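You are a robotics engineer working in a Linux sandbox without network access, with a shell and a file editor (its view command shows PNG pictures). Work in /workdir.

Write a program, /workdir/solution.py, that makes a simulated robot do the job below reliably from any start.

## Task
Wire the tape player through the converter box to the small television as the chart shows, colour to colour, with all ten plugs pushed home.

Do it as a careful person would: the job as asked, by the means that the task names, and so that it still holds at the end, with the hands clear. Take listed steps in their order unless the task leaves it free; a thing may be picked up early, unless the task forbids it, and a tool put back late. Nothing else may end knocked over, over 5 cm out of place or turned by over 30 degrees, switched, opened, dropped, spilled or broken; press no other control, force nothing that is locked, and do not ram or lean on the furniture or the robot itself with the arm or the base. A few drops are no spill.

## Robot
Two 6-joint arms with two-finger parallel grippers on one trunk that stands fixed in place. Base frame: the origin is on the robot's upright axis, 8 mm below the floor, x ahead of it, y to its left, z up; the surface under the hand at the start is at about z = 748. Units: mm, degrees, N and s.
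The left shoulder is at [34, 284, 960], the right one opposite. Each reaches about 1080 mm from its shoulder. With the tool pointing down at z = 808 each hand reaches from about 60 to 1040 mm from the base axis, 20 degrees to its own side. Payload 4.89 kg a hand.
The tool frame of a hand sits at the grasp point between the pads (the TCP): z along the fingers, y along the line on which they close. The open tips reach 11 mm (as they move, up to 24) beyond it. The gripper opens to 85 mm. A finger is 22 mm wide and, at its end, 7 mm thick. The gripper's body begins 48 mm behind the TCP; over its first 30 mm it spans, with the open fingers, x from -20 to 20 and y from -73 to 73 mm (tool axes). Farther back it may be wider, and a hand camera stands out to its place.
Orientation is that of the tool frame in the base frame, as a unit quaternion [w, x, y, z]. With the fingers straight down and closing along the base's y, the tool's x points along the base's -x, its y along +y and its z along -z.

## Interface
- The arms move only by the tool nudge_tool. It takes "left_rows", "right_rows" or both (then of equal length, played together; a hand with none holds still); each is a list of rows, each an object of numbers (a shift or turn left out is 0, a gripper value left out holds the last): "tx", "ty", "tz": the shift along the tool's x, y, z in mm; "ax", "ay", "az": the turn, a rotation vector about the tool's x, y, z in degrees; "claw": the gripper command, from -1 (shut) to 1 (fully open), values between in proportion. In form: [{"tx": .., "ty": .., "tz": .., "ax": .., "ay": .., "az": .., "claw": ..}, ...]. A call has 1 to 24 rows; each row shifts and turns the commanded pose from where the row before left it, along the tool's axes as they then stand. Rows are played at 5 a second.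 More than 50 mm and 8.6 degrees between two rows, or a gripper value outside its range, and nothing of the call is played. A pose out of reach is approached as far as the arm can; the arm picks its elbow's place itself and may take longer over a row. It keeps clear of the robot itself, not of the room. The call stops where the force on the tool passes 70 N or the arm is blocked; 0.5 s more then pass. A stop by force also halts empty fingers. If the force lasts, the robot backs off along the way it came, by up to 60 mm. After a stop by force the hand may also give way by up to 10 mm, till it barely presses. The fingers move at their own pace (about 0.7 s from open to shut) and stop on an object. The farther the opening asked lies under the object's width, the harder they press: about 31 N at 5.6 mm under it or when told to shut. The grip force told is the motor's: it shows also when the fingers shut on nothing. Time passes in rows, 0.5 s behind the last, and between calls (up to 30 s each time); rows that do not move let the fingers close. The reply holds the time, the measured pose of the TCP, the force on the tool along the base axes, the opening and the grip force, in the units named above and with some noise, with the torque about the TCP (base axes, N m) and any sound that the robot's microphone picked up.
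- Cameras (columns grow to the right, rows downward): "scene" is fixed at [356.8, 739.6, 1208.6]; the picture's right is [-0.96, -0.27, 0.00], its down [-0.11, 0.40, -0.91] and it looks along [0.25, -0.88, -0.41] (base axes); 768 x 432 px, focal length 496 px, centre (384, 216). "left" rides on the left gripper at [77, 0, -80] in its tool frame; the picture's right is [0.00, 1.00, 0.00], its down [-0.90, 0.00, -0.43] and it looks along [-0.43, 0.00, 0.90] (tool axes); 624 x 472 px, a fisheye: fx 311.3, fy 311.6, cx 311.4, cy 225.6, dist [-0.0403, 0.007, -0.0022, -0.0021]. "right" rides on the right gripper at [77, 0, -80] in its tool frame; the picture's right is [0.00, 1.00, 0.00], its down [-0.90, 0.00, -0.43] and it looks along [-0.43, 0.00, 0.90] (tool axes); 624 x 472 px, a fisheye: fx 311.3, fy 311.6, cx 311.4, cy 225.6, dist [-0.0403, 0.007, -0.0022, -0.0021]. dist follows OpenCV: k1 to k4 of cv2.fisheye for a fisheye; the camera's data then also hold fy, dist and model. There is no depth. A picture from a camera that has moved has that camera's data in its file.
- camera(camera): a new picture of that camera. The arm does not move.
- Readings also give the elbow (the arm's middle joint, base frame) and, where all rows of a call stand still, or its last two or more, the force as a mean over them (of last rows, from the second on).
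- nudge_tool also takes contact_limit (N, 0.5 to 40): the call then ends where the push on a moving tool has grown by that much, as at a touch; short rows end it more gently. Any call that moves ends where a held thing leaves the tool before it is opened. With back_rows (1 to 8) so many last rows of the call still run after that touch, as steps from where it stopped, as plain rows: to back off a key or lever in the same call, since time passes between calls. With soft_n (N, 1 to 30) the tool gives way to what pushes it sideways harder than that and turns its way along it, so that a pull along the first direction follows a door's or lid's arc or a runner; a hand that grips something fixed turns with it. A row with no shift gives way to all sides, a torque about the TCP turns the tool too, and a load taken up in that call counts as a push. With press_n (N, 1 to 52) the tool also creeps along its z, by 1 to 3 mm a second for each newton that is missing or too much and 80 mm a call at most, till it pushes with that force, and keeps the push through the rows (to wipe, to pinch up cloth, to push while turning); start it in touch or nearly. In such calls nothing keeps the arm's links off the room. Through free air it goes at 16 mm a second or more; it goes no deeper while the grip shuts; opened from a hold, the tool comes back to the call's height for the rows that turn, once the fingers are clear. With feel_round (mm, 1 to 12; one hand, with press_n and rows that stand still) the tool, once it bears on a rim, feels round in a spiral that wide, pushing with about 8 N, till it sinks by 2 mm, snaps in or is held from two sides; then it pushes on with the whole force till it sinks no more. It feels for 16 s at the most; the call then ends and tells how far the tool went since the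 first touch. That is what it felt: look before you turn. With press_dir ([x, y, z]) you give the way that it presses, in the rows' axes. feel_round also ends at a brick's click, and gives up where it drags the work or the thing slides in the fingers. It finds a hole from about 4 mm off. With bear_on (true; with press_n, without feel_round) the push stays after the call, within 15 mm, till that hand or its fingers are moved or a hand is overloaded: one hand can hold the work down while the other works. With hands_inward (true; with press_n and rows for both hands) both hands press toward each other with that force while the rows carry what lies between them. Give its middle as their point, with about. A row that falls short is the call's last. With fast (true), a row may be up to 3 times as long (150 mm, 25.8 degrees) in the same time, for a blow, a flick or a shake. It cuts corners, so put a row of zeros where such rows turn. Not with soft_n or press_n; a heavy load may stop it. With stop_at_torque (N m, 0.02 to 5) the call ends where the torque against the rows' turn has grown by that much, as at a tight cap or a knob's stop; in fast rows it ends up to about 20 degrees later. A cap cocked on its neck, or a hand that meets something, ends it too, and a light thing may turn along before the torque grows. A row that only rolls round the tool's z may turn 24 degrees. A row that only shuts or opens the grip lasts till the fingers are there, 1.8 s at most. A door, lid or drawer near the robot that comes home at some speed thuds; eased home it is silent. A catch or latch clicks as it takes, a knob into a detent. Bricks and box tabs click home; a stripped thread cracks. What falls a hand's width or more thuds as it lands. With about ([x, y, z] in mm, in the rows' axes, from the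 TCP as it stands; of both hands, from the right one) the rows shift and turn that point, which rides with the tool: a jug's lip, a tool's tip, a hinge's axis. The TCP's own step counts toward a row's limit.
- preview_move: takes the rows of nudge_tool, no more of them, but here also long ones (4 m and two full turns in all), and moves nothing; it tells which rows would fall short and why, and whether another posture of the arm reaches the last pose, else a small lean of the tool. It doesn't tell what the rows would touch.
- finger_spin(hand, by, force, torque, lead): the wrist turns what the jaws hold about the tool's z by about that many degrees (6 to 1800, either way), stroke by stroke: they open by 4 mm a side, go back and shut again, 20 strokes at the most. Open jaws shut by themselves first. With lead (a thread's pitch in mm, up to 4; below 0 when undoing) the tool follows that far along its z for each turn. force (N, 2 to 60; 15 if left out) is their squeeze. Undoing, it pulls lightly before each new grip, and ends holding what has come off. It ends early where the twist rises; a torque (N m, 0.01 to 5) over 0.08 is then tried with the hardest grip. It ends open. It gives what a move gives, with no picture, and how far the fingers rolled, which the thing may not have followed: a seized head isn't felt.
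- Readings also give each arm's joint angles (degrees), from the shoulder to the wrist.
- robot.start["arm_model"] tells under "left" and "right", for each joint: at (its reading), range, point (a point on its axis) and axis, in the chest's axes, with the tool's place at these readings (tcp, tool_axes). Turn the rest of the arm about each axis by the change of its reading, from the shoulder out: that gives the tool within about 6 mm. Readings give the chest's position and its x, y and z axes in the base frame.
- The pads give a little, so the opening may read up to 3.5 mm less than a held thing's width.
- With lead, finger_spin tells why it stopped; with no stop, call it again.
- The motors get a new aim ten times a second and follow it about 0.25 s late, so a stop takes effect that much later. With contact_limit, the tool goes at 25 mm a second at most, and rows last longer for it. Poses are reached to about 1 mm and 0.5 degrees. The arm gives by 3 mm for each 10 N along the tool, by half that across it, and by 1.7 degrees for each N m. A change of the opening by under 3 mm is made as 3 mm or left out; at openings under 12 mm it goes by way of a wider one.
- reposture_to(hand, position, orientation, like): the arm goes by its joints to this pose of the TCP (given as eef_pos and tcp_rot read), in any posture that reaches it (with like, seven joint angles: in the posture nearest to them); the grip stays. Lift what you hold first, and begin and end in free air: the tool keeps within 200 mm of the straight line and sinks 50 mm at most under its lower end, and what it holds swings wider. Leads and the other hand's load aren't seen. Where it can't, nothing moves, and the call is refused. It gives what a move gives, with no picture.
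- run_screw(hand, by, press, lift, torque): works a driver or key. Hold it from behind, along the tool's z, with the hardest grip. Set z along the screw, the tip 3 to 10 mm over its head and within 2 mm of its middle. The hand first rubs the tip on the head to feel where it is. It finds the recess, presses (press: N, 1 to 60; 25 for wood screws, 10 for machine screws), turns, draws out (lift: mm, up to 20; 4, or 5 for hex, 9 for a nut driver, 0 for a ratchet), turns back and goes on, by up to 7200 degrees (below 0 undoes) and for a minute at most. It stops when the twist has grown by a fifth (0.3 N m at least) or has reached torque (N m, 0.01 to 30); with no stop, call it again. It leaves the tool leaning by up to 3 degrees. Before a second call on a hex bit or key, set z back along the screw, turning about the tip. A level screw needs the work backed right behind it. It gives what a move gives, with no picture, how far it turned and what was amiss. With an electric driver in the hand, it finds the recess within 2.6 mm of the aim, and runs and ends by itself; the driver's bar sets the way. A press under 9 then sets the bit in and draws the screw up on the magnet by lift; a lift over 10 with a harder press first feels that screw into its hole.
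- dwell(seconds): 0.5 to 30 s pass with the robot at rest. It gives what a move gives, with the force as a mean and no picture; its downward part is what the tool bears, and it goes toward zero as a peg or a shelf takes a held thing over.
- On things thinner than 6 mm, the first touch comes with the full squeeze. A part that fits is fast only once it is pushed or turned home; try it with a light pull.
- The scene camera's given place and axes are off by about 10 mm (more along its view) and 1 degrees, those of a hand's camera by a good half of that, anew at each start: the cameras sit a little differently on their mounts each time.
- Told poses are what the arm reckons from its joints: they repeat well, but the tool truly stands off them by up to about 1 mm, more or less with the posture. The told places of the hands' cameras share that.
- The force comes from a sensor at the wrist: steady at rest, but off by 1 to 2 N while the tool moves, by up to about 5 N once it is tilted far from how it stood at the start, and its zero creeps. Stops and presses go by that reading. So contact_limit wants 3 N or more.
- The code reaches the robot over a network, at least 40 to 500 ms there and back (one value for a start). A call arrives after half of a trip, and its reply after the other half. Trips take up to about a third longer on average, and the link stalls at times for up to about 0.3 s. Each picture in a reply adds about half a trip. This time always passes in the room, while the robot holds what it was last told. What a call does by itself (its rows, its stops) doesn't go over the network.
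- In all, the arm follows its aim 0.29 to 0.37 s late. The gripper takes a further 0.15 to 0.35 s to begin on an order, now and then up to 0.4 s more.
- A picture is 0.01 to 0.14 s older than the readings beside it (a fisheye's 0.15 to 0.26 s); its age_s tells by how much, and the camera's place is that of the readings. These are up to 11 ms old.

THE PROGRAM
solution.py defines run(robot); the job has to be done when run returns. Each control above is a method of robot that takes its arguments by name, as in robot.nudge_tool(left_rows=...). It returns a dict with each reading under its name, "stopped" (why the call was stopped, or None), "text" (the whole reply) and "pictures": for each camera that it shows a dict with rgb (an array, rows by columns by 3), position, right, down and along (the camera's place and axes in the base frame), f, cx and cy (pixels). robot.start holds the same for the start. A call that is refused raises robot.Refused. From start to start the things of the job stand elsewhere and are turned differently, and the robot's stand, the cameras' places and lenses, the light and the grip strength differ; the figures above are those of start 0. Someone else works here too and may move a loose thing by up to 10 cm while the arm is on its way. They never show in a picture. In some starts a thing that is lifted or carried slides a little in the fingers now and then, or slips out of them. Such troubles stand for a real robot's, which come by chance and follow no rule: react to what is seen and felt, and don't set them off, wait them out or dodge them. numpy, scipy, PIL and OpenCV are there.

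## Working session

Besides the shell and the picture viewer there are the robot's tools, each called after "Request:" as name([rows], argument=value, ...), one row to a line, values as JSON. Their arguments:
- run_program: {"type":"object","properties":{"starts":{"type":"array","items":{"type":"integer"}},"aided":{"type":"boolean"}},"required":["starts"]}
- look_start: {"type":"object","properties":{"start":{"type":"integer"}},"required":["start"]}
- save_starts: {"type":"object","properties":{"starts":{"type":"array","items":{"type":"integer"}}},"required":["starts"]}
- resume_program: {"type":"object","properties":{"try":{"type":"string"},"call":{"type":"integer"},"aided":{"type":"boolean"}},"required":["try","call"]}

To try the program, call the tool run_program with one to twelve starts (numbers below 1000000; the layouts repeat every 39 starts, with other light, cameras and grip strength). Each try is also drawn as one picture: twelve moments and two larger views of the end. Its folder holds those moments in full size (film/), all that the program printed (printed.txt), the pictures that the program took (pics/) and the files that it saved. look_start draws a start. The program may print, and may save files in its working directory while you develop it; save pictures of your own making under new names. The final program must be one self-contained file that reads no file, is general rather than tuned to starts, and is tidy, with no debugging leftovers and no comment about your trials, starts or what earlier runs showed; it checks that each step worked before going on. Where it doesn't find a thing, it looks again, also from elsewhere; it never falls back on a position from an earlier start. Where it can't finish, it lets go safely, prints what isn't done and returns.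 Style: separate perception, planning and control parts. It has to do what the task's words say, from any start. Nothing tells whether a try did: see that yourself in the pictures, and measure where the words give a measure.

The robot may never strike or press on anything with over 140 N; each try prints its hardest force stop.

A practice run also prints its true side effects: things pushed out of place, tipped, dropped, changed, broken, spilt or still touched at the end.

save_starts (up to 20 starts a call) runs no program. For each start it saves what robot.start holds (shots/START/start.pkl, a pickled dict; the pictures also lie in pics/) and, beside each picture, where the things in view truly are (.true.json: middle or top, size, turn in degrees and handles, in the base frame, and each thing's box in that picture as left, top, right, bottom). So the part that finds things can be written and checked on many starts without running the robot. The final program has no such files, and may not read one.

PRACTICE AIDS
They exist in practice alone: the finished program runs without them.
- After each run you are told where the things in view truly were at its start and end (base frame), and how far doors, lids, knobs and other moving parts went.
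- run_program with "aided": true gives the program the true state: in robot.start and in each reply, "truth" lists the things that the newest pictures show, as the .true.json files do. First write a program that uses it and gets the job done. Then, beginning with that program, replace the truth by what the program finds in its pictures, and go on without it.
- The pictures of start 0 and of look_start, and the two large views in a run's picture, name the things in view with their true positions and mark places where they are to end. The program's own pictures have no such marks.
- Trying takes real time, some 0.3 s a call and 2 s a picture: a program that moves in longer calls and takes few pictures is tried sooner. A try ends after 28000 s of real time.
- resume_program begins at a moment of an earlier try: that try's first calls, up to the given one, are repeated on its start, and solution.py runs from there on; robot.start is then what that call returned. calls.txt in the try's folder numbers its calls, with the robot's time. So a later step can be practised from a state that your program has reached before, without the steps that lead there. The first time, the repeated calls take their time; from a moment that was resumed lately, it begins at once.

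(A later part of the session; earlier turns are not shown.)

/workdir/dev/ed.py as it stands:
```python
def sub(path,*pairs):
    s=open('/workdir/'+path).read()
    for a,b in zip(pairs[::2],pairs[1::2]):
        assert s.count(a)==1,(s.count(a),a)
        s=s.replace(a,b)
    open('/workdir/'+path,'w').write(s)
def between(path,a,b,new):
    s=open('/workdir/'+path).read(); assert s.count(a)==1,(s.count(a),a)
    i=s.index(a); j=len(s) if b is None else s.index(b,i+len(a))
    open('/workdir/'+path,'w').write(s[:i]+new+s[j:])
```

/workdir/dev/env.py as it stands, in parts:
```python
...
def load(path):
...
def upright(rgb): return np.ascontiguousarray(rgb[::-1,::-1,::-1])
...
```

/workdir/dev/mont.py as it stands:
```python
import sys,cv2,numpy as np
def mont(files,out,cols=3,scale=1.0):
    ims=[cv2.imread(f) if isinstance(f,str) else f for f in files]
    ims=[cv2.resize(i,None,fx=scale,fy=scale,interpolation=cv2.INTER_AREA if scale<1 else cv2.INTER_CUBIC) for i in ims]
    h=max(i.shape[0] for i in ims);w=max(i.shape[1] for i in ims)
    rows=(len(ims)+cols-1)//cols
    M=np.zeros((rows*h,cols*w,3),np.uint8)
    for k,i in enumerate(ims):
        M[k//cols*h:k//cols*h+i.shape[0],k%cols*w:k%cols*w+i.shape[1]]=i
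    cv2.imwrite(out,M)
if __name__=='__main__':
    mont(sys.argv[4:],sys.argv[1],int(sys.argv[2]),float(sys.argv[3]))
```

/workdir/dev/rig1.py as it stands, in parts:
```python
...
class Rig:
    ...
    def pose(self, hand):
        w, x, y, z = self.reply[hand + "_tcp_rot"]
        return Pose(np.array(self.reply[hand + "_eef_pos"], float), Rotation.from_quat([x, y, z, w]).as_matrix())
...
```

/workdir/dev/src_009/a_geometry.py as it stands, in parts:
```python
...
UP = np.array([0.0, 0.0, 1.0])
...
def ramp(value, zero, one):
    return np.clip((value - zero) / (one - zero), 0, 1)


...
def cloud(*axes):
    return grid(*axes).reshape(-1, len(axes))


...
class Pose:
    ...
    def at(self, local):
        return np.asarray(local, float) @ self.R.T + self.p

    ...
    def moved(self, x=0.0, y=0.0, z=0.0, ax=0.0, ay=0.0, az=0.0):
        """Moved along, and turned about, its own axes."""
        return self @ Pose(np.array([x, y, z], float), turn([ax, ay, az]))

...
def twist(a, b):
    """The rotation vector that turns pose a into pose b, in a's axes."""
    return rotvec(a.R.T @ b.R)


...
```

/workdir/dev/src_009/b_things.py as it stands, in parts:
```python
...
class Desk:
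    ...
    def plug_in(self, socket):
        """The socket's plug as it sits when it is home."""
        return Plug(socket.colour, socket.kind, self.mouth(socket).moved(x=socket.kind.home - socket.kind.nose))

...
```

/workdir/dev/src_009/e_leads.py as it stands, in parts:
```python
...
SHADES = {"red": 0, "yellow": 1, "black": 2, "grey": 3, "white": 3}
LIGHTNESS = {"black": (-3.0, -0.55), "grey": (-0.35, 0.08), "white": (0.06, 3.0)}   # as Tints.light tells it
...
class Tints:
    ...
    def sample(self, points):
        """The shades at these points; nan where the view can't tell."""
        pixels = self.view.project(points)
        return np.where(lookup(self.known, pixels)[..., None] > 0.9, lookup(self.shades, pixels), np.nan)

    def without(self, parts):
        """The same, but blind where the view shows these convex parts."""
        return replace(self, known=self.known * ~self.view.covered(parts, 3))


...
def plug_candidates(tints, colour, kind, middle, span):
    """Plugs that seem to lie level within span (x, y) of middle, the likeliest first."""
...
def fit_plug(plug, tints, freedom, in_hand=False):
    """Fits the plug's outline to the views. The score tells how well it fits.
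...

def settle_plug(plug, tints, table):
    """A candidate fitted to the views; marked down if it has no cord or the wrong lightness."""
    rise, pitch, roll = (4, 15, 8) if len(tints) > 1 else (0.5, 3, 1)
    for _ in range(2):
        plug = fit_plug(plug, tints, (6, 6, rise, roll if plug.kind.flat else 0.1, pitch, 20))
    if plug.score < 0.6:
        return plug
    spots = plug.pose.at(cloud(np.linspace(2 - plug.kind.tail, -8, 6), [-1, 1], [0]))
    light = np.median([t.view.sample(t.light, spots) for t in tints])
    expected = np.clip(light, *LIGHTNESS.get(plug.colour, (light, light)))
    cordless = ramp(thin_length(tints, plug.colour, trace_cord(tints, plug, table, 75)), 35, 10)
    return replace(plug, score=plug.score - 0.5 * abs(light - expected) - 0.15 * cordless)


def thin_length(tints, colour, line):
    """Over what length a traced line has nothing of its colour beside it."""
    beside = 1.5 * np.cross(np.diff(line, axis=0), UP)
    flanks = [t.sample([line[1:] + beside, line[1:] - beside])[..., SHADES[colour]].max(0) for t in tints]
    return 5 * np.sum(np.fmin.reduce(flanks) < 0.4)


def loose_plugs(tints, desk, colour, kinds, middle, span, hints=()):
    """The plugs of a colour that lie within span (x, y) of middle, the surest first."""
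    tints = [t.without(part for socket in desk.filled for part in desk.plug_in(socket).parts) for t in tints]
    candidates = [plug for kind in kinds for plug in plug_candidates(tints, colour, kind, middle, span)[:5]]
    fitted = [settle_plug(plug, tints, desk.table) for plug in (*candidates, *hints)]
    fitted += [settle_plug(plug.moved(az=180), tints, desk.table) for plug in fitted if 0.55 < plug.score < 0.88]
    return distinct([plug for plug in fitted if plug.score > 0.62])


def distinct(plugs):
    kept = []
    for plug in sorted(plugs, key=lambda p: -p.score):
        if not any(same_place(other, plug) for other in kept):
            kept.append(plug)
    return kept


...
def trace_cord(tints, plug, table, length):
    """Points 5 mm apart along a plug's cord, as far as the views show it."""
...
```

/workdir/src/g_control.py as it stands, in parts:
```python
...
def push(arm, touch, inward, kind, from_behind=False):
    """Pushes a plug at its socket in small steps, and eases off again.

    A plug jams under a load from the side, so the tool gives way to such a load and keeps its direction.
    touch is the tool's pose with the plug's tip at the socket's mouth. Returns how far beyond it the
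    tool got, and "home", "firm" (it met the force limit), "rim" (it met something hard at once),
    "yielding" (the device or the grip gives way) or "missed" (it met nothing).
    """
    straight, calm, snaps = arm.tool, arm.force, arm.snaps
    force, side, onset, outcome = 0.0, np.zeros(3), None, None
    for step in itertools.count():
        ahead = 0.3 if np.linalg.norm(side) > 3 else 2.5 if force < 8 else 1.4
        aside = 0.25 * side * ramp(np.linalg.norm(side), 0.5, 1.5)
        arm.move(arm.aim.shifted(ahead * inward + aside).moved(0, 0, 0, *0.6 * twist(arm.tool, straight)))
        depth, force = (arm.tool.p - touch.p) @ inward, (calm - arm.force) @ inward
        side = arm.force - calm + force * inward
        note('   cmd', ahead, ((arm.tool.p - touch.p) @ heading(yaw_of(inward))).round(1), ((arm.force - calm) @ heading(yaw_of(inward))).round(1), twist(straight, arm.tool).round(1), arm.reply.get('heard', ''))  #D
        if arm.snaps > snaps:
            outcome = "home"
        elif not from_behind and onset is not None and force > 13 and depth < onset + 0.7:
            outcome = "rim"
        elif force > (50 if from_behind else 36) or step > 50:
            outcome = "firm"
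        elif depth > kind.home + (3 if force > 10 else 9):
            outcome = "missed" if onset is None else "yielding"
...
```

```bash
cd /workdir && cat runs/012_start19/log.txt; W=230 dev/lg 009_start26 | grep -v cmd | awk -F'[][s]' '$2>480 && $2<640'; W=230 dev/lg 009_start3 | grep -v cmd | awk -F'[][s]' '$2>500 && $2<600'
```

```text
[588s v0]    cmd 2.5 [-6.4  0.3  0.1] [ 0.  -0.1 -0.4] [0. 0. 0.] 
[589s v0]    cmd 2.5 [-4.3  0.5  0.2] [-0.   0.6 -0.6] [0. 0. 0.] 
[590s v0]    cmd 2.5 [-2.2 -0.1  0.6] [-2.4 -0.8  1.1] [0.1 0.  0.1] 
[591s v0]    cmd 2.5 [-0.9 -0.1  0.7] [-6.7  0.   1.7] [0.1 0.1 0.1] 
[592s v0]    cmd 2.5 [ 0.3 -0.1  0.8] [-9.   0.1  2.2] [0.  0.2 0.1] 
[593s v0]    cmd 1.4 [ 2.5 -0.4  0.6] [-7.9 -0.9  1.8] [-0.   0.2 -0.2] 
[594s v0]    cmd 2.5 [ 3.6 -0.3  0.7] [-12.1  -0.2   1. ] [-0.1  0.2 -0.1] 
[596s v0]    cmd 1.4 [ 4.  -0.4  0.6] [-14.4   1.7   1. ] [-0.5  0.1 -0.1] 
[597s v0]    cmd 1.4 [ 4.3 -0.2  0.7] [-16.9   0.7   1.3] [-0.4  0.2  0. ] 
[598s v0]    cmd 1.4 [4.9 0.  0.8] [-19.6   0.9   0.4] [0.2 0.4 0.1] 
[599s v0]    cmd 1.4 [5.1 0.  1. ] [-21.8   0.8   0.4] [0.2 0.5 0.1] 
[600s v0]    cmd 1.4 [ 6.5 -0.   0.8] [-21.8   0.5   0.6] [0.  0.2 0.3] 
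[601s v0]    cmd 1.4 [ 8.1 -0.1  1. ] [-21.5   0.5   1.7] [ 0.1  0.  -0.1] 
[602s v0]    cmd 1.4 [ 9.1 -0.1  1.1] [-22.7   0.2   1.1] [-0.1 -0.   0.1] 
[603s v0]    cmd 1.4 [11.1 -0.4  2. ] [-23.5   0.4   2. ] [-0.1 -0.   0.1] 
[604s v0]    cmd 1.4 [11.5 -0.1  2.3] [-23.1   0.    1. ] [-0.   0.  -0.3] 
[605s v0]    cmd 1.4 [12.8 -0.2  2.4] [-26.2   1.2   2.1] [-0.   0.1 -0.3] 
[606s v0]   HEARD snap
[606s v0]    cmd 1.4 [16.6 -0.2  2.9] [-17.1  -0.2   0.7] [-0.2 -0.3 -0.1] snap
[607s v0]    end 16.77692900563065 25.64606424455295
[608s v0]    eased [16.7 -0.2  2.9] [-6.6 -0.2  1.9]
[608s v0] (16.57765816020026, 'home')
[489s v91] overview 0 ['phono [656 52 752] y15 p-0 s0.93 err[-0.3 0.1 -1.2] 0 -0', 'phono [676 -56 752] y9 p-0 s0.93 err[-1.6 0.5 -1.5] 0 3']
[493s v91] ===== yellow plug in the converter right
[499s v93] mouth 1.0 [0.22 -0.07 0.05] 0.0
[508s v97] close ['phono [677 -56 754] y9 p-2 s0.94 err[-1. 0.7 0.4] -0 1']
[508s v97] grasp open 28 snags 28 cost 66 tilt 30 entry None cord 28 tries 1
[520s v99] gripped 2.0 [-0.55 0.23 -1.44]
[524s v99] PRINT yellow lead: the fingers shut to 2 mm instead of 12 mm
[531s v100] overview 0 ['phono [655 52 752] y15 p-0 s0.93 err[-0.8 0.2 -1.2] 0 -0', 'phono [684 -56 752] y13 p0 s0.89 err[-0.4 -0.1 -1.3] 1 1']
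[536s v100] ===== yellow plug in the converter right
[542s v102] mouth 1.0 [-0.1 -0.14 0.] 0.0
[550s v106] close ['phono [684 -56 754] y12 p-1 s0.96 err[-0.5 -0. 0.8] 0 0']
[550s v106] grasp open 22 snags 9 cost 16 tilt 13 entry None cord 28 tries 2
[550s v106] HAUL open 20.0 snags 0 cost 4 tilt 3 entry None [-66.4 0. -7.23] by [39.14 -31.98 0.] [0.85 -0. 16.25]
[561s v108] gripped 3.2 [0.26 0.01 -0.27]
[580s v111] overview -170 ['phono [655 52 752] y15 p0 s0.93 err[-0.7 0.3 -1.2] 0 0', 'phono [723 -85 752] y4 p-1 s0.90 err[0.2 0.5 -2.5] -1 2']
[586s v111] ===== yellow plug in the converter right
[592s v113] mouth 1.0 [0.43 -0.22 -0.05] 0.0
[600s v117] close ['phono [722 -85 754] y4 p-1 s0.93 err[-1.1 0.2 0.1] -1 2']
[600s v117] grasp open 28 snags 0 cost -2 tilt 13 entry None cord 27 tries 1
[610s v119] gripped 12.4 [-0.07 -0.06 0.22]
[620s v121] held 0.88 nose [-0.2 -0.3 -0.5] TRUE [0.9 -0.5 -1.3] pitch -2 nose [0.9 -0.1 -2.4]
[638s v122] push 0 0 home 11.7 TRUE [0.6 0.3 -0.3] pitch 1 nose [0.6 0.2 0.4]
[509s v94] overview 0 ['phono [800 112 757] y-13 p1 s0.92 err[-0.9 -0.1 0.7] 0 1', 'phono [872 68 757] y-1 p-0 s0.87 err[1. 0.2 0.3] 0 5', 'phono [745 44 757] y-155 p-1 s0.71 FALSE', 'phono [785 59 757] y19 p2 s0.71 FALSE']
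[509s v94] ===== yellow plug in the converter left
[514s v96] mouth 1.0 [0. 0. -0.01] 0.0
[523s v100] close ['phono [870 68 758] y-1 p-6 s0.92 err[-0.8 0.3 1.6] -0 -1']
[523s v100] grasp open 28 snags 0 cost 17 tilt 20 entry [-6. -10.39 0.] cord 29 tries 1
[534s v101] STOP stopped in row 1 (left hand): contact [-5.4 -3.5 1.]
[536s v102] gripped 0.0 [-0.22 1.33 -10.97]
[539s v102] PRINT yellow lead: the fingers shut to 0 mm instead of 12 mm
[544s v104] overview -170 ['phono [801 113 757] y-15 p0 s0.93 err[-0.2 -0.4 0.6] 0 0', 'phono [869 93 757] y-1 p-0 s0.91 err[-2.9 0.5 0.6] 1 -0', 'phono [783 83 757] y20 p1 s0.82 FALSE']
[544s v104] ===== yellow plug in the converter left
[549s v106] mouth 1.0 [-0.19 0.02 -0.01] 0.0
[558s v110] close ['phono [801 113 756] y-15 p1 s0.96 err[0.4 -0.3 0.5] -0 1', 'phono [872 92 757] y-3 p-1 s0.93 err[-0.4 -0.5 0.6] -1 -1']
[558s v110] grasp open 28 snags 0 cost 23 tilt 25 entry [6. 10.39 0.] cord 29 tries 1
[571s v112] gripped 12.3 [0.24 -1.41 -0.67]
[587s v114] held 0.94 nose [-0.5 0.5 0.] TRUE [-2.4 1. -1.] pitch 2 nose [-2.4 2.2 0.]
```

```bash
cd /workdir && cat dev/v.py && python - <<'E'
exec(open('dev/env.py').read())
ims=[]
for r,ids in(('009_start26',(94,97,98)),('009_start3',(97,100,101))):
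    D=load('runs/'+r)
    for i in ids: ims.append(upright(D[i]['rgb']))
cv2.imwrite('dev/m.png',np.vstack([np.hstack(ims[:3]),np.hstack(ims[3:])]))
E
```

```text
# v.py RUN i j k ... -> dev/m.png
exec(open('/workdir/dev/env.py').read())
D=load('/workdir/runs/'+sys.argv[1])
ims=[]
for i in map(int,sys.argv[2:]):
    im=upright(D[i]['rgb']); cv2.putText(im,f"{i} {D[i]['tag']} {D[i]['t']:.0f}s",(5,20),0,0.6,(0,255,255),1); ims.append(im)
while len(ims)%3 and len(ims)>3: ims.append(ims[0]*0)
cv2.imwrite('/workdir/dev/m.png',np.vstack([np.hstack(ims[i:i+3]) for i in range(0,len(ims),3)]))
```

View /workdir/dev/m.png

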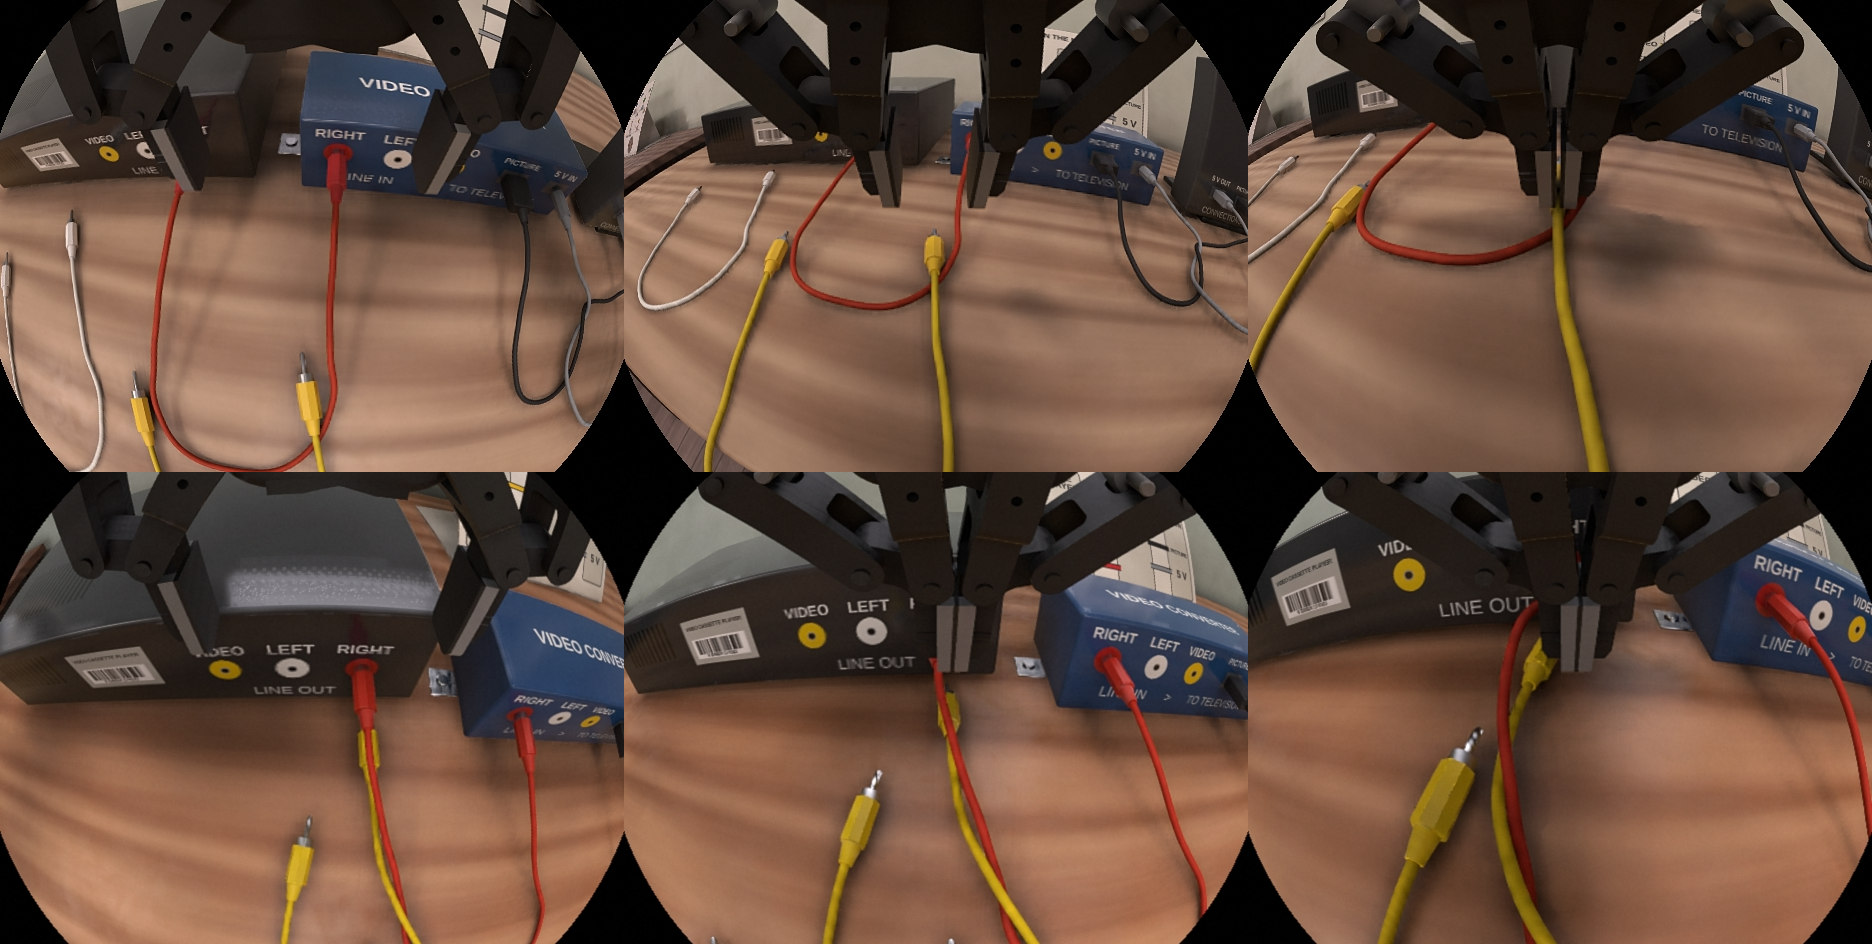

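```bash
cd /workdir && python - <<'E'
exec(open('dev/ed.py').read())
sub('src/g_control.py',' and keeps its direction.','.','straight, calm, snaps = arm.tool, arm.force, arm.snaps','calm, snaps = arm.force, arm.snaps',
 '.moved(0, 0, 0, *0.6 * twist(arm.tool, straight)))',')'," twist(straight, arm.tool).round(1),","")
E
W=260 dev/lg 009_start28 | grep -v cmd | awk -F'[][s]' '$2>360 && $2<460'; python dev/v.py 009_start28 67 70 71 72 73 74; cat dev/t13.py dev/t14.py
```

```text
[367s v65] push 0 0 home 8.8 TRUE [-0.2 -0.5 0.4] pitch -1 nose [-0.2 -0.5 -0.1]
[378s v67] overview -170 ['usb [536 -303 746] y-1 p0 s0.97 err[0.1 -0. 0.8] -0 0', 'barrel [532 -193 746] y178 p-0 s0.90 err[-2.2 0.9 -0.2] 180 -0', 'usb [432 -79 745] y-114 p-6 s0.66 FALSE', 'usb [791 -176 746] y84 p0 s0.65 FALSE', 'usb [446 91 745] y-114 p-5
[378s v67] ===== grey plug in the converter right
[386s v69] mouth 1.0 [0.44 -0.1 0.05] 0.0
[396s v73] close ['barrel [532 -194 746] y178 p-2 s0.88 err[-2.1 -0.2 0.5] -180 -2']
[396s v73] grasp open 28 snags 0 cost -2 tilt 12 entry None cord 29 tries 1
[413s v75] gripped 12.5 [-0.91 -0.13 0.56]
[419s v75] SHORT right [83.13 69.78 4.1] ['left_mean force', 'right_mean force', "right joints allow a turn about the tool's z of"]
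[421s v76] SHORT right [96.89 52.7 4.1] ['right hand out of reach, approached as far as the arm can', "right joints allow a turn about the tool's z of"]
[421s v77] held 0.91 nose [9.4 -0.2 11.1] TRUE [-1.8 -0.6 -1.] pitch 2 nose [-53.8 -0.4 -1.8]
[424s v77] SHORT right [151.86 55.43 -26.66] ['left_mean force', 'right_mean force', "right joints allow a turn about the tool's z of"]
[425s v77] SHORT right [166.72 53.11 -26.16] ['right hand out of reach, approached as far as the arm can', "right joints allow a turn about the tool's z of"]
[426s v77] SHORT right [165.92 52.21 -26.26] ['right hand out of reach, approached as far as the arm can', "right joints allow a turn about the tool's z of"]
[427s v77] SHORT right [165.62 50.81 -26.46] ['right hand out of reach, approached as far as the arm can', "right joints allow a turn about the tool's z of"]
[428s v77] SHORT right [165.62 49.81 -26.26] ['right hand out of reach, approached as far as the arm can', "right joints allow a turn about the tool's z of"]
[437s v77] PRINT grey lead: the right arm doesn't get to its place
[440s v77] SHORT right [54.59 11.23 116.45] ['left_mean force', 'right_mean force', "right joints allow a turn about the tool's z of"]
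[443s v78] SHORT right [41.91 -158.29 116.45] ['right hand out of reach, approached as far as the arm can', "right joints allow a turn about the tool's z of"]
[445s v79] SHORT right [67.37 179.26 115.35] ['right hand out of reach, approached as far as the arm can', "right joints allow a turn about the tool's z of"]
[448s v80] SHORT right [29.63 -330.32 115.35] ['right hand out of reach, approached as far as the arm can', "right joints allow a turn about the tool's z of"]
[450s v81] SHORT right [79.86 345.09 114.35] ['right hand out of reach, approached as far as the arm can', "right joints allow a turn about the tool's z of"]
[450s v82] overview 340 ['usb [535 -304 746] y-2 p-1 s0.97 err[-0.7 -0.7 0.8] -2 -1', 'barrel [533 -195 746] y-3 p-3 s0.87 err[-1.3 0.2 -0.2] -1 -2']
[450s v82] ===== grey plug in the converter right
[453s v82] SHORT right [153.41 96.57 -5.9] ['right hand out of reach, approached as far as the arm can', "right joints allow a turn about the tool's z of"]
[454s v83] SHORT right [146.4 5.12 -5.9] ['right hand out of reach, approached as far as the arm can', "right joints allow a turn about the tool's z of"]
[454s v84] mouth 1.0 None 0.0
[456s v84] SHORT right [151.91 92.77 -6.] ['right hand out of reach, approached as far as the arm can', "right joints allow a turn about the tool's z of"]
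[457s v85] SHORT right [145. 1.62 -5.8] ['right hand out of reach, approached as far as the arm can', "right joints allow a turn about the tool's z of"]
[457s v86] mouth 1.0 None 0.0
[457s v86] PRINT grey lead: the socket can't be seen
[459s v86] SHORT right [52.29 -0.47 114.45] ['right hand out of reach, approached as far as the arm can', "right joints allow a turn about the tool's z of"]
[459s v87] overview 0 ['usb [535 -304 746] y-2 p-2 s0.97 err[-0.9 -1.1 0.8] -2 -2', 'barrel [533 -195 746] y-3 p-3 s0.87 err[-1.3 -0.1 -0.2] -1 -2']
[459s v87] ===== grey plug in the converter right
# replay close looks of runs
exec(open('/workdir/dev/env.py').read())
import re
def err(p,T):
    t=min(T,key=lambda t:distance(t.pose,p.pose))
    s=f"{p.kind.name} s{p.score:.2f}"
    if distance(t.pose,p.pose)>20: return s+' FALSE'
    return s+(f" WRONG {t.colour}" if (t.colour,t.kind)!=(p.colour,p.kind) else '')+f" {t.pose.local(p.pose.p).round(1)} {wrap(p.pose.yaw-t.pose.yaw):.0f} {p.pose.pitch-t.pose.pitch:.0f}"
def filled_of(d):
    T=true_plugs(d['truth']); desk=d['desk']
    return {s for s in SOCKETS if any(distance(t.pose,desk.plug_in(s).pose)<10 for t in T)}
if __name__=='__main__':
  for run in sys.argv[1:]:
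    D=load('/workdir/runs/'+run); name=None
    for l in open(f'/workdir/runs/{run}/log.txt'):
        if '=====' in l: so=[s for s in SOCKETS if str(s) in l][0]
        if '] close' in l:
            n=int(re.search(r'v(\d+)\]',l)[1]); ds=D[n-4:n]; desk=ds[0]['desk']; desk.filled=filled_of(ds[-1])
            T=true_plugs(ds[-1]['truth']); c=ds[-1]['view'].tool.p+(15,0,-105)
            g=min([t for t in T if t.colour==so.colour],key=lambda t:np.linalg.norm(t.pose.p-c))
            t0=time.time(); tints=[tints_of(d['view'],desk) for d in ds]
            f=loose_plugs(tints,desk,so.colour,[so.kind],g.pose.raised_to(desk.table+6).p,(70,70))
            old=re.findall(r's(0\.\d+)',l)
            if not f or f[0].score<0.92 or len(f)>1: print(run,n,so.colour,old,re.sub(' +',' ',str([err(p,T) for p in f])),round(time.time()-t0,1))
# all overview views x all colours: misses and false positives
exec(open('/workdir/dev/t13.py').read().split("if __name__")[0])
for run in sys.argv[1:]:
    D=load('/workdir/runs/'+run); tot=0;t0=time.time()
    for n,d in enumerate(D):
        if d['tag']!='find_plugs' or D[n-1]['tag']=='find_plugs': continue
        desk=d['desk']; desk.filled=filled_of(d); T=true_plugs(d['truth']); t=tints_of(d['view'],desk)
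        below=t.view.pose.shifted([40,0,0]).raised_to(desk.table+6).p; out=[]
        for lead in LEADS:
            open_=[s for s in lead if s not in desk.filled]
            if not open_: continue
            f=loose_plugs([t],desk,lead[0].colour,{s.kind for s in open_},below,(220,300))
            for p in f:
                e=err(p,T)
                if ('FALSE' in e or 'WRONG' in e) and p.score>0.75: out.append(p.colour+' '+e.split('[')[0]+str(desk.faces[CONVERTER].local(p.pose.p)[:2].round()))
            for q in T:
                if q.colour==lead[0].colour and q.pose.p[2]<desk.table+25 and abs(q.pose.p[1]-below[1])<170:
                    tot+=1; m=[p for p in f if distance(p.pose,q.pose)<15]
                    if not m or m[0].score<0.8 or abs(wrap(m[0].pose.yaw-q.pose.yaw))>30: out.append('MISS '+q.colour+str((q.pose.p-below)[:2].round())+(err(m[0],T) if m else ''))
        if out: print(run,n,re.sub(' +',' ',' | '.join(out)))
    print(run,tot,time.time()-t0)
```

View /workdir/dev/m.png

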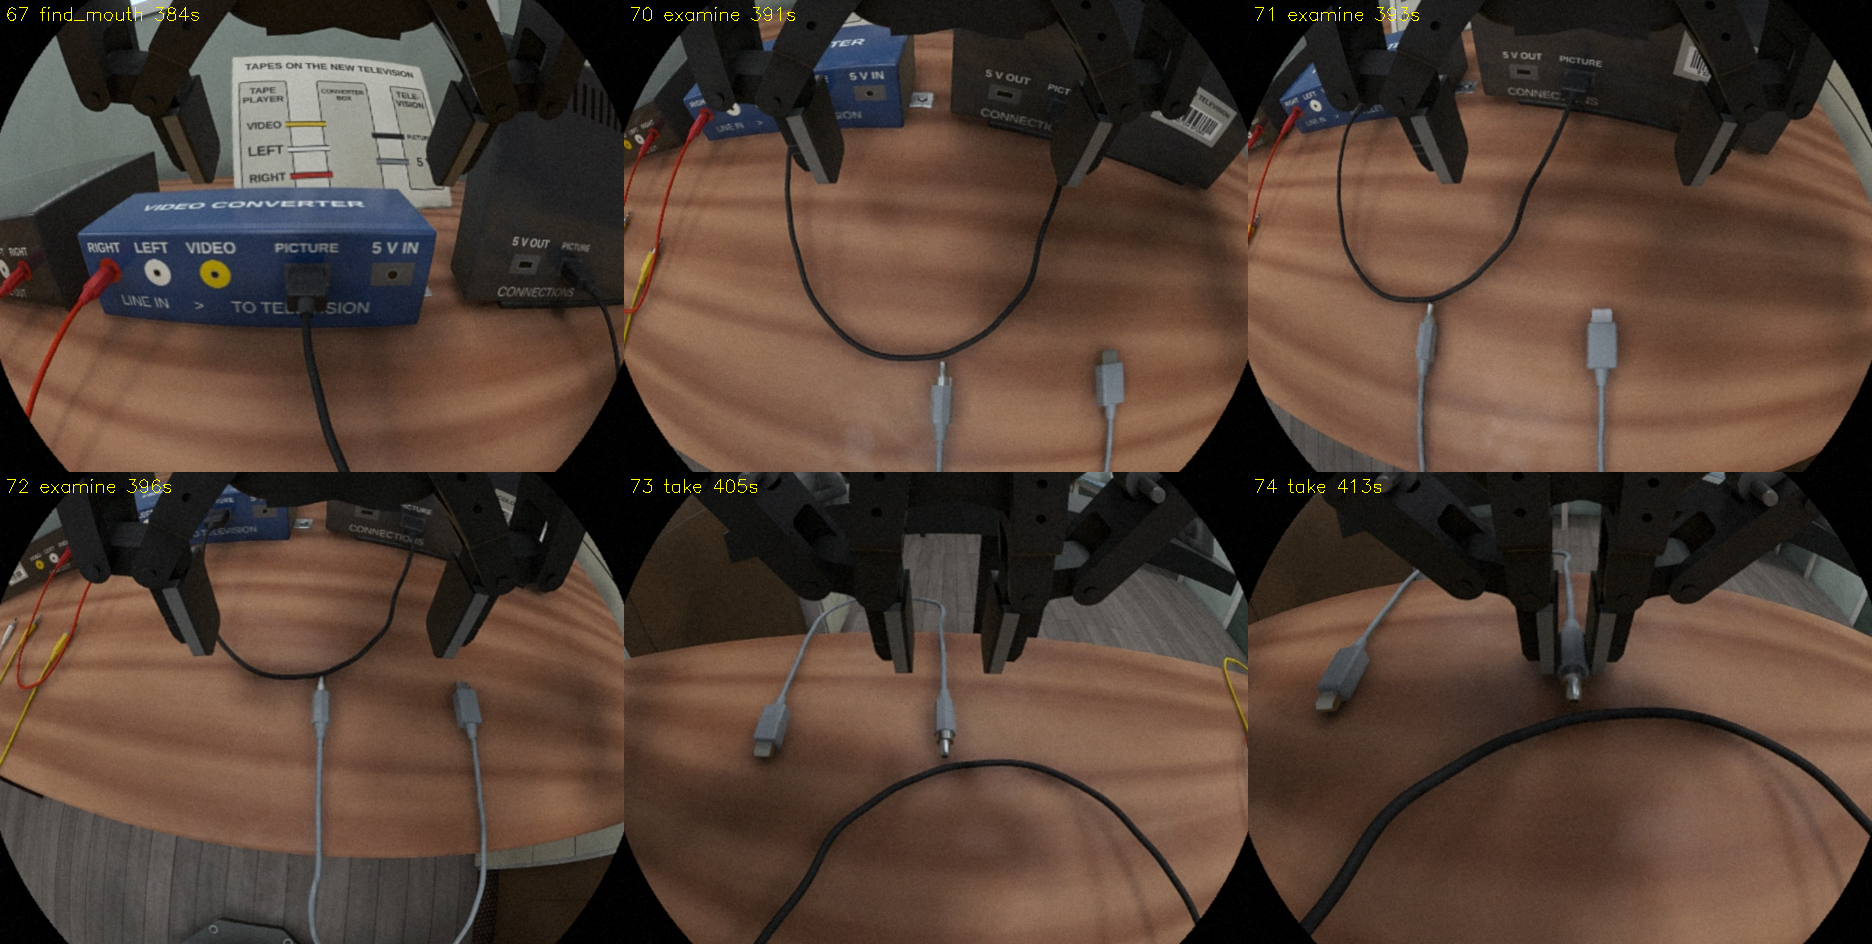

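```bash
cd /workdir && grep -c SHORT runs/00[7-9]*/log.txt; python - <<'E'
exec(open('dev/ed.py').read())
between('src/e_leads.py','def settle_plug','def distinct','''def settle_plug(plug, tints, table):
    """A candidate fitted to the views; marked down if it has no cord, the wrong lightness, or faces the robot."""
    rise, pitch, roll = (4, 15, 8) if len(tints) > 1 else (0.5, 3, 1)
    for _ in range(2):
        plug = fit_plug(plug, tints, (6, 6, rise, roll if plug.kind.flat else 0.1, pitch, 20))
    if plug.score < 0.6:
        return plug
    spots = plug.pose.at(cloud(np.linspace(2 - plug.kind.tail, -8, 6), [-1, 1], [0]))
    light = np.median([t.view.sample(t.light, spots) for t in tints])
    expected = np.clip(light, *LIGHTNESS.get(plug.colour, (light, light)))
    cordless = ramp(thin_length(tints, plug.colour, trace_cord(tints, plug, table, 75)), 35, 10)
    backward = ramp(abs(plug.pose.yaw), 90, 140)
    return replace(plug, score=plug.score - 0.5 * abs(light - expected) - 0.15 * cordless - 0.05 * backward)


def thin_length(tints, colour, line):
    """Over what length a traced line has this colour, with nothing of it beside it."""
    beside = 1.5 * np.cross(np.diff(line, axis=0), UP)
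    shades = np.array([t.sample([line[1:], line[1:] + beside, line[1:] - beside])[..., SHADES[colour]] for t in tints])
    return 5 * np.sum((np.fmax.reduce(shades[:, 0]) > 0.35) & (np.fmin.reduce(shades[:, 1:].max(1)) < 0.4))


def loose_plugs(tints, desk, colour, kinds, middle, span, hints=()):
    """The plugs of a colour that lie within span (x, y) of middle, the surest first."""
    tints = [t.without(part for socket in desk.filled for part in desk.plug_in(socket).parts) for t in tints]
    candidates = [plug for kind in kinds for plug in plug_candidates(tints, colour, kind, middle, span)[:5]]
    fitted = [settle_plug(plug, tints, desk.table) for plug in (*candidates, *hints)]
    fitted += [settle_plug(plug.moved(az=180), tints, desk.table) for plug in fitted if plug.score > 0.5]
    return distinct([plug for plug in fitted if plug.score > 0.62])


''')
E
(python dev/t14.py 009_start28 009_start0 009_start3 009_start26 > dev/o1.txt 2>&1 &  python dev/t14.py 009_start17 009_start19 009_start32 009_start37 > dev/o2.txt 2>&1; wait); cut -c1-260 dev/o1.txt dev/o2.txt | grep -v "start28 \(7[7-9]\|[89][0-9]\|[1-9][0-9][0-9]\) "
```

```text
runs/007_start0/log.txt:43
runs/007_start16/log.txt:34
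runs/007_start26/log.txt:19
runs/007_start3/log.txt:6
runs/008_start0/log.txt:1
runs/008_start3/log.txt:1
runs/009_start0/log.txt:20
runs/009_start17/log.txt:12
runs/009_start19/log.txt:35
runs/009_start26/log.txt:4
runs/009_start28/log.txt:232
runs/009_start3/log.txt:4
runs/009_start32/log.txt:6
runs/009_start37/log.txt:4
009_start28 17 grey barrel s0.83 WRONG white [-130. 359.]
009_start28 29 grey barrel s0.82 WRONG white [-129. 359.]
009_start28 41 white phono s0.91 WRONG grey [-213. -216.] | white phono s0.78 WRONG grey [-204. -326.]
009_start28 53 white phono s0.87 WRONG grey [-213. -217.] | white phono s0.78 WRONG grey [-205. -327.]
009_start28 65 white phono s0.88 WRONG grey [-213. -218.] | white phono s0.79 WRONG grey [-205. -327.]
009_start28 72 113.39461541175842
009_start0 17 grey barrel s0.83 WRONG white [-109. 340.] | grey barrel s0.82 WRONG white [-96. 230.]
009_start0 29 grey barrel s0.83 WRONG white [-96. 230.] | grey barrel s0.79 WRONG white [-108. 341.]
009_start0 41 white phono s0.87 WRONG grey [-101. -313.]
009_start0 53 white phono s0.87 WRONG grey [-102. -313.]
009_start0 65 white phono s0.86 WRONG grey [-101. -314.]
009_start0 19 29.596848726272583
009_start3 17 grey barrel s0.77 WRONG white [-193. 226.] | white phono s0.87 WRONG grey [-184. -183.]
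009_start3 33 red phono s0.79 WRONG yellow [-30. 137.] | grey barrel s0.77 WRONG white [-193. 226.] | grey barrel s0.75 WRONG white [-167. 120.] | white phono s0.90 WRONG grey [-183. -183.]
009_start3 45 white phono s0.95 WRONG grey [-183. -183.] | white phono s0.79 WRONG grey [-163. -292.]
009_start3 57 white phono s0.87 WRONG grey [-180. -184.] | white phono s0.81 FALSE[-318. -309.] | white phono s0.78 WRONG grey [-163. -291.]
009_start3 69 white phono s0.81 WRONG grey [-180. -183.] | white phono s0.76 FALSE[-322. 93.] | white phono s0.76 WRONG grey [-163. -292.]
009_start3 81 white phono s0.79 WRONG grey [-159. -292.]
009_start3 102 MISS yellow[160. 43.]
009_start3 115 yellow phono s0.75 FALSE[-48. -52.]
009_start3 32 28.556651830673218
009_start26 17 grey barrel s0.81 WRONG white [-61. 261.] | grey barrel s0.79 WRONG white [-111. 360.]
009_start26 29 grey barrel s0.78 WRONG white [-60. 262.] | grey barrel s0.77 WRONG white [-111. 360.]
009_start26 41 white phono s0.77 WRONG grey [ -97. -328.]
009_start26 53 MISS grey[ 67. -132.]barrel s0.69 [-6.9 0.7 -0.3] -3 -0
009_start26 65 MISS grey[ 69. -132.]barrel s0.71 [-3.8 0.3 -0.3] -3 -0 | white phono s0.78 WRONG grey [ -96. -327.]
009_start26 27 25.091081857681274
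009_start17 17 white phono s0.92 WRONG grey [-163. -182.]
009_start17 29 grey barrel s0.78 WRONG white [-50. 220.] | grey barrel s0.76 WRONG white [-62. 330.] | grey usb s0.76 WRONG grey [-149. -80.] | white phono s0.86 WRONG grey [-156. -90.]
009_start17 41 MISS grey[ 6. 166.]barrel s0.75 [ 6.7 2.9 -0.6] 6 3 | white phono s0.86 WRONG grey [-158. -27.] | white phono s0.78 WRONG grey [-148. -290.]
009_start17 53 MISS grey[ 4. 164.]barrel s0.78 [ 4.6 2.2 -0.6] 1 4 | white phono s0.80 WRONG grey [-160. -31.] | white phono s0.79 WRONG grey [-148. -290.]
009_start17 65 white phono s0.94 WRONG grey [-155. -39.] | white phono s0.79 WRONG grey [-148. -290.]
009_start17 77 white phono s0.94 WRONG grey [-153. -38.]
009_start17 106 yellow phono s0.76 FALSE[-47. -53.]
009_start17 22 37.11286377906799
009_start19 17 black hdmi s0.77 FALSE[-322. -186.] | grey barrel s0.83 WRONG white [-68. 140.] | grey barrel s0.81 WRONG white [-114. 240.] | white phono s0.86 WRONG grey [-112. -202.]
009_start19 29 grey barrel s0.79 WRONG white [-112. 241.] | white phono s0.86 WRONG grey [-111. -202.] | MISS white[104. 67.]
009_start19 41 white phono s0.95 WRONG grey [-111. -202.]
009_start19 53 white phono s0.93 WRONG grey [-119. -211.] | white phono s0.75 WRONG grey [-147. -307.]
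009_start19 65 white phono s0.95 WRONG grey [-119. -211.] | white phono s0.75 WRONG grey [-146. -308.]
009_start19 77 white phono s0.75 WRONG grey [-145. -308.]
009_start19 216 yellow phono s0.77 FALSE[-49. -50.]
009_start19 30 37.359951972961426
009_start32 17 grey barrel s0.86 WRONG white [-32. 248.] | grey barrel s0.83 WRONG white [-36. 359.]
009_start32 29 grey barrel s0.87 WRONG white [-32. 248.] | grey barrel s0.82 WRONG white [-37. 359.]
009_start32 41 white phono s0.86 WRONG grey [ -38. -257.]
009_start32 53 white phono s0.82 WRONG grey [ -40. -259.]
009_start32 65 white phono s0.81 WRONG grey [ -40. -259.]
009_start32 107 yellow phono s0.75 FALSE[-10. 237.]
009_start32 18 30.4122531414032
009_start37 17 grey barrel s0.79 WRONG white [-181. 330.] | grey barrel s0.77 WRONG white [-131. 232.]
009_start37 44 grey barrel s0.81 WRONG white [-132. 232.] | grey barrel s0.80 WRONG white [-182. 330.]
009_start37 56 white phono s0.92 WRONG grey [-147. -284.] | white phono s0.79 WRONG grey [-132. -393.]
009_start37 68 white phono s0.85 WRONG grey [-147. -284.] | white phono s0.77 WRONG grey [-131. -393.] | white phono s0.76 FALSE[-317. -313.]
009_start37 80 white phono s0.83 WRONG grey [-146. -284.] | white phono s0.78 WRONG grey [-131. -393.] | white phono s0.75 FALSE[-318. -313.]
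009_start37 117 yellow phono s0.76 FALSE[ 9. 214.]
009_start37 20 36.671714305877686
```

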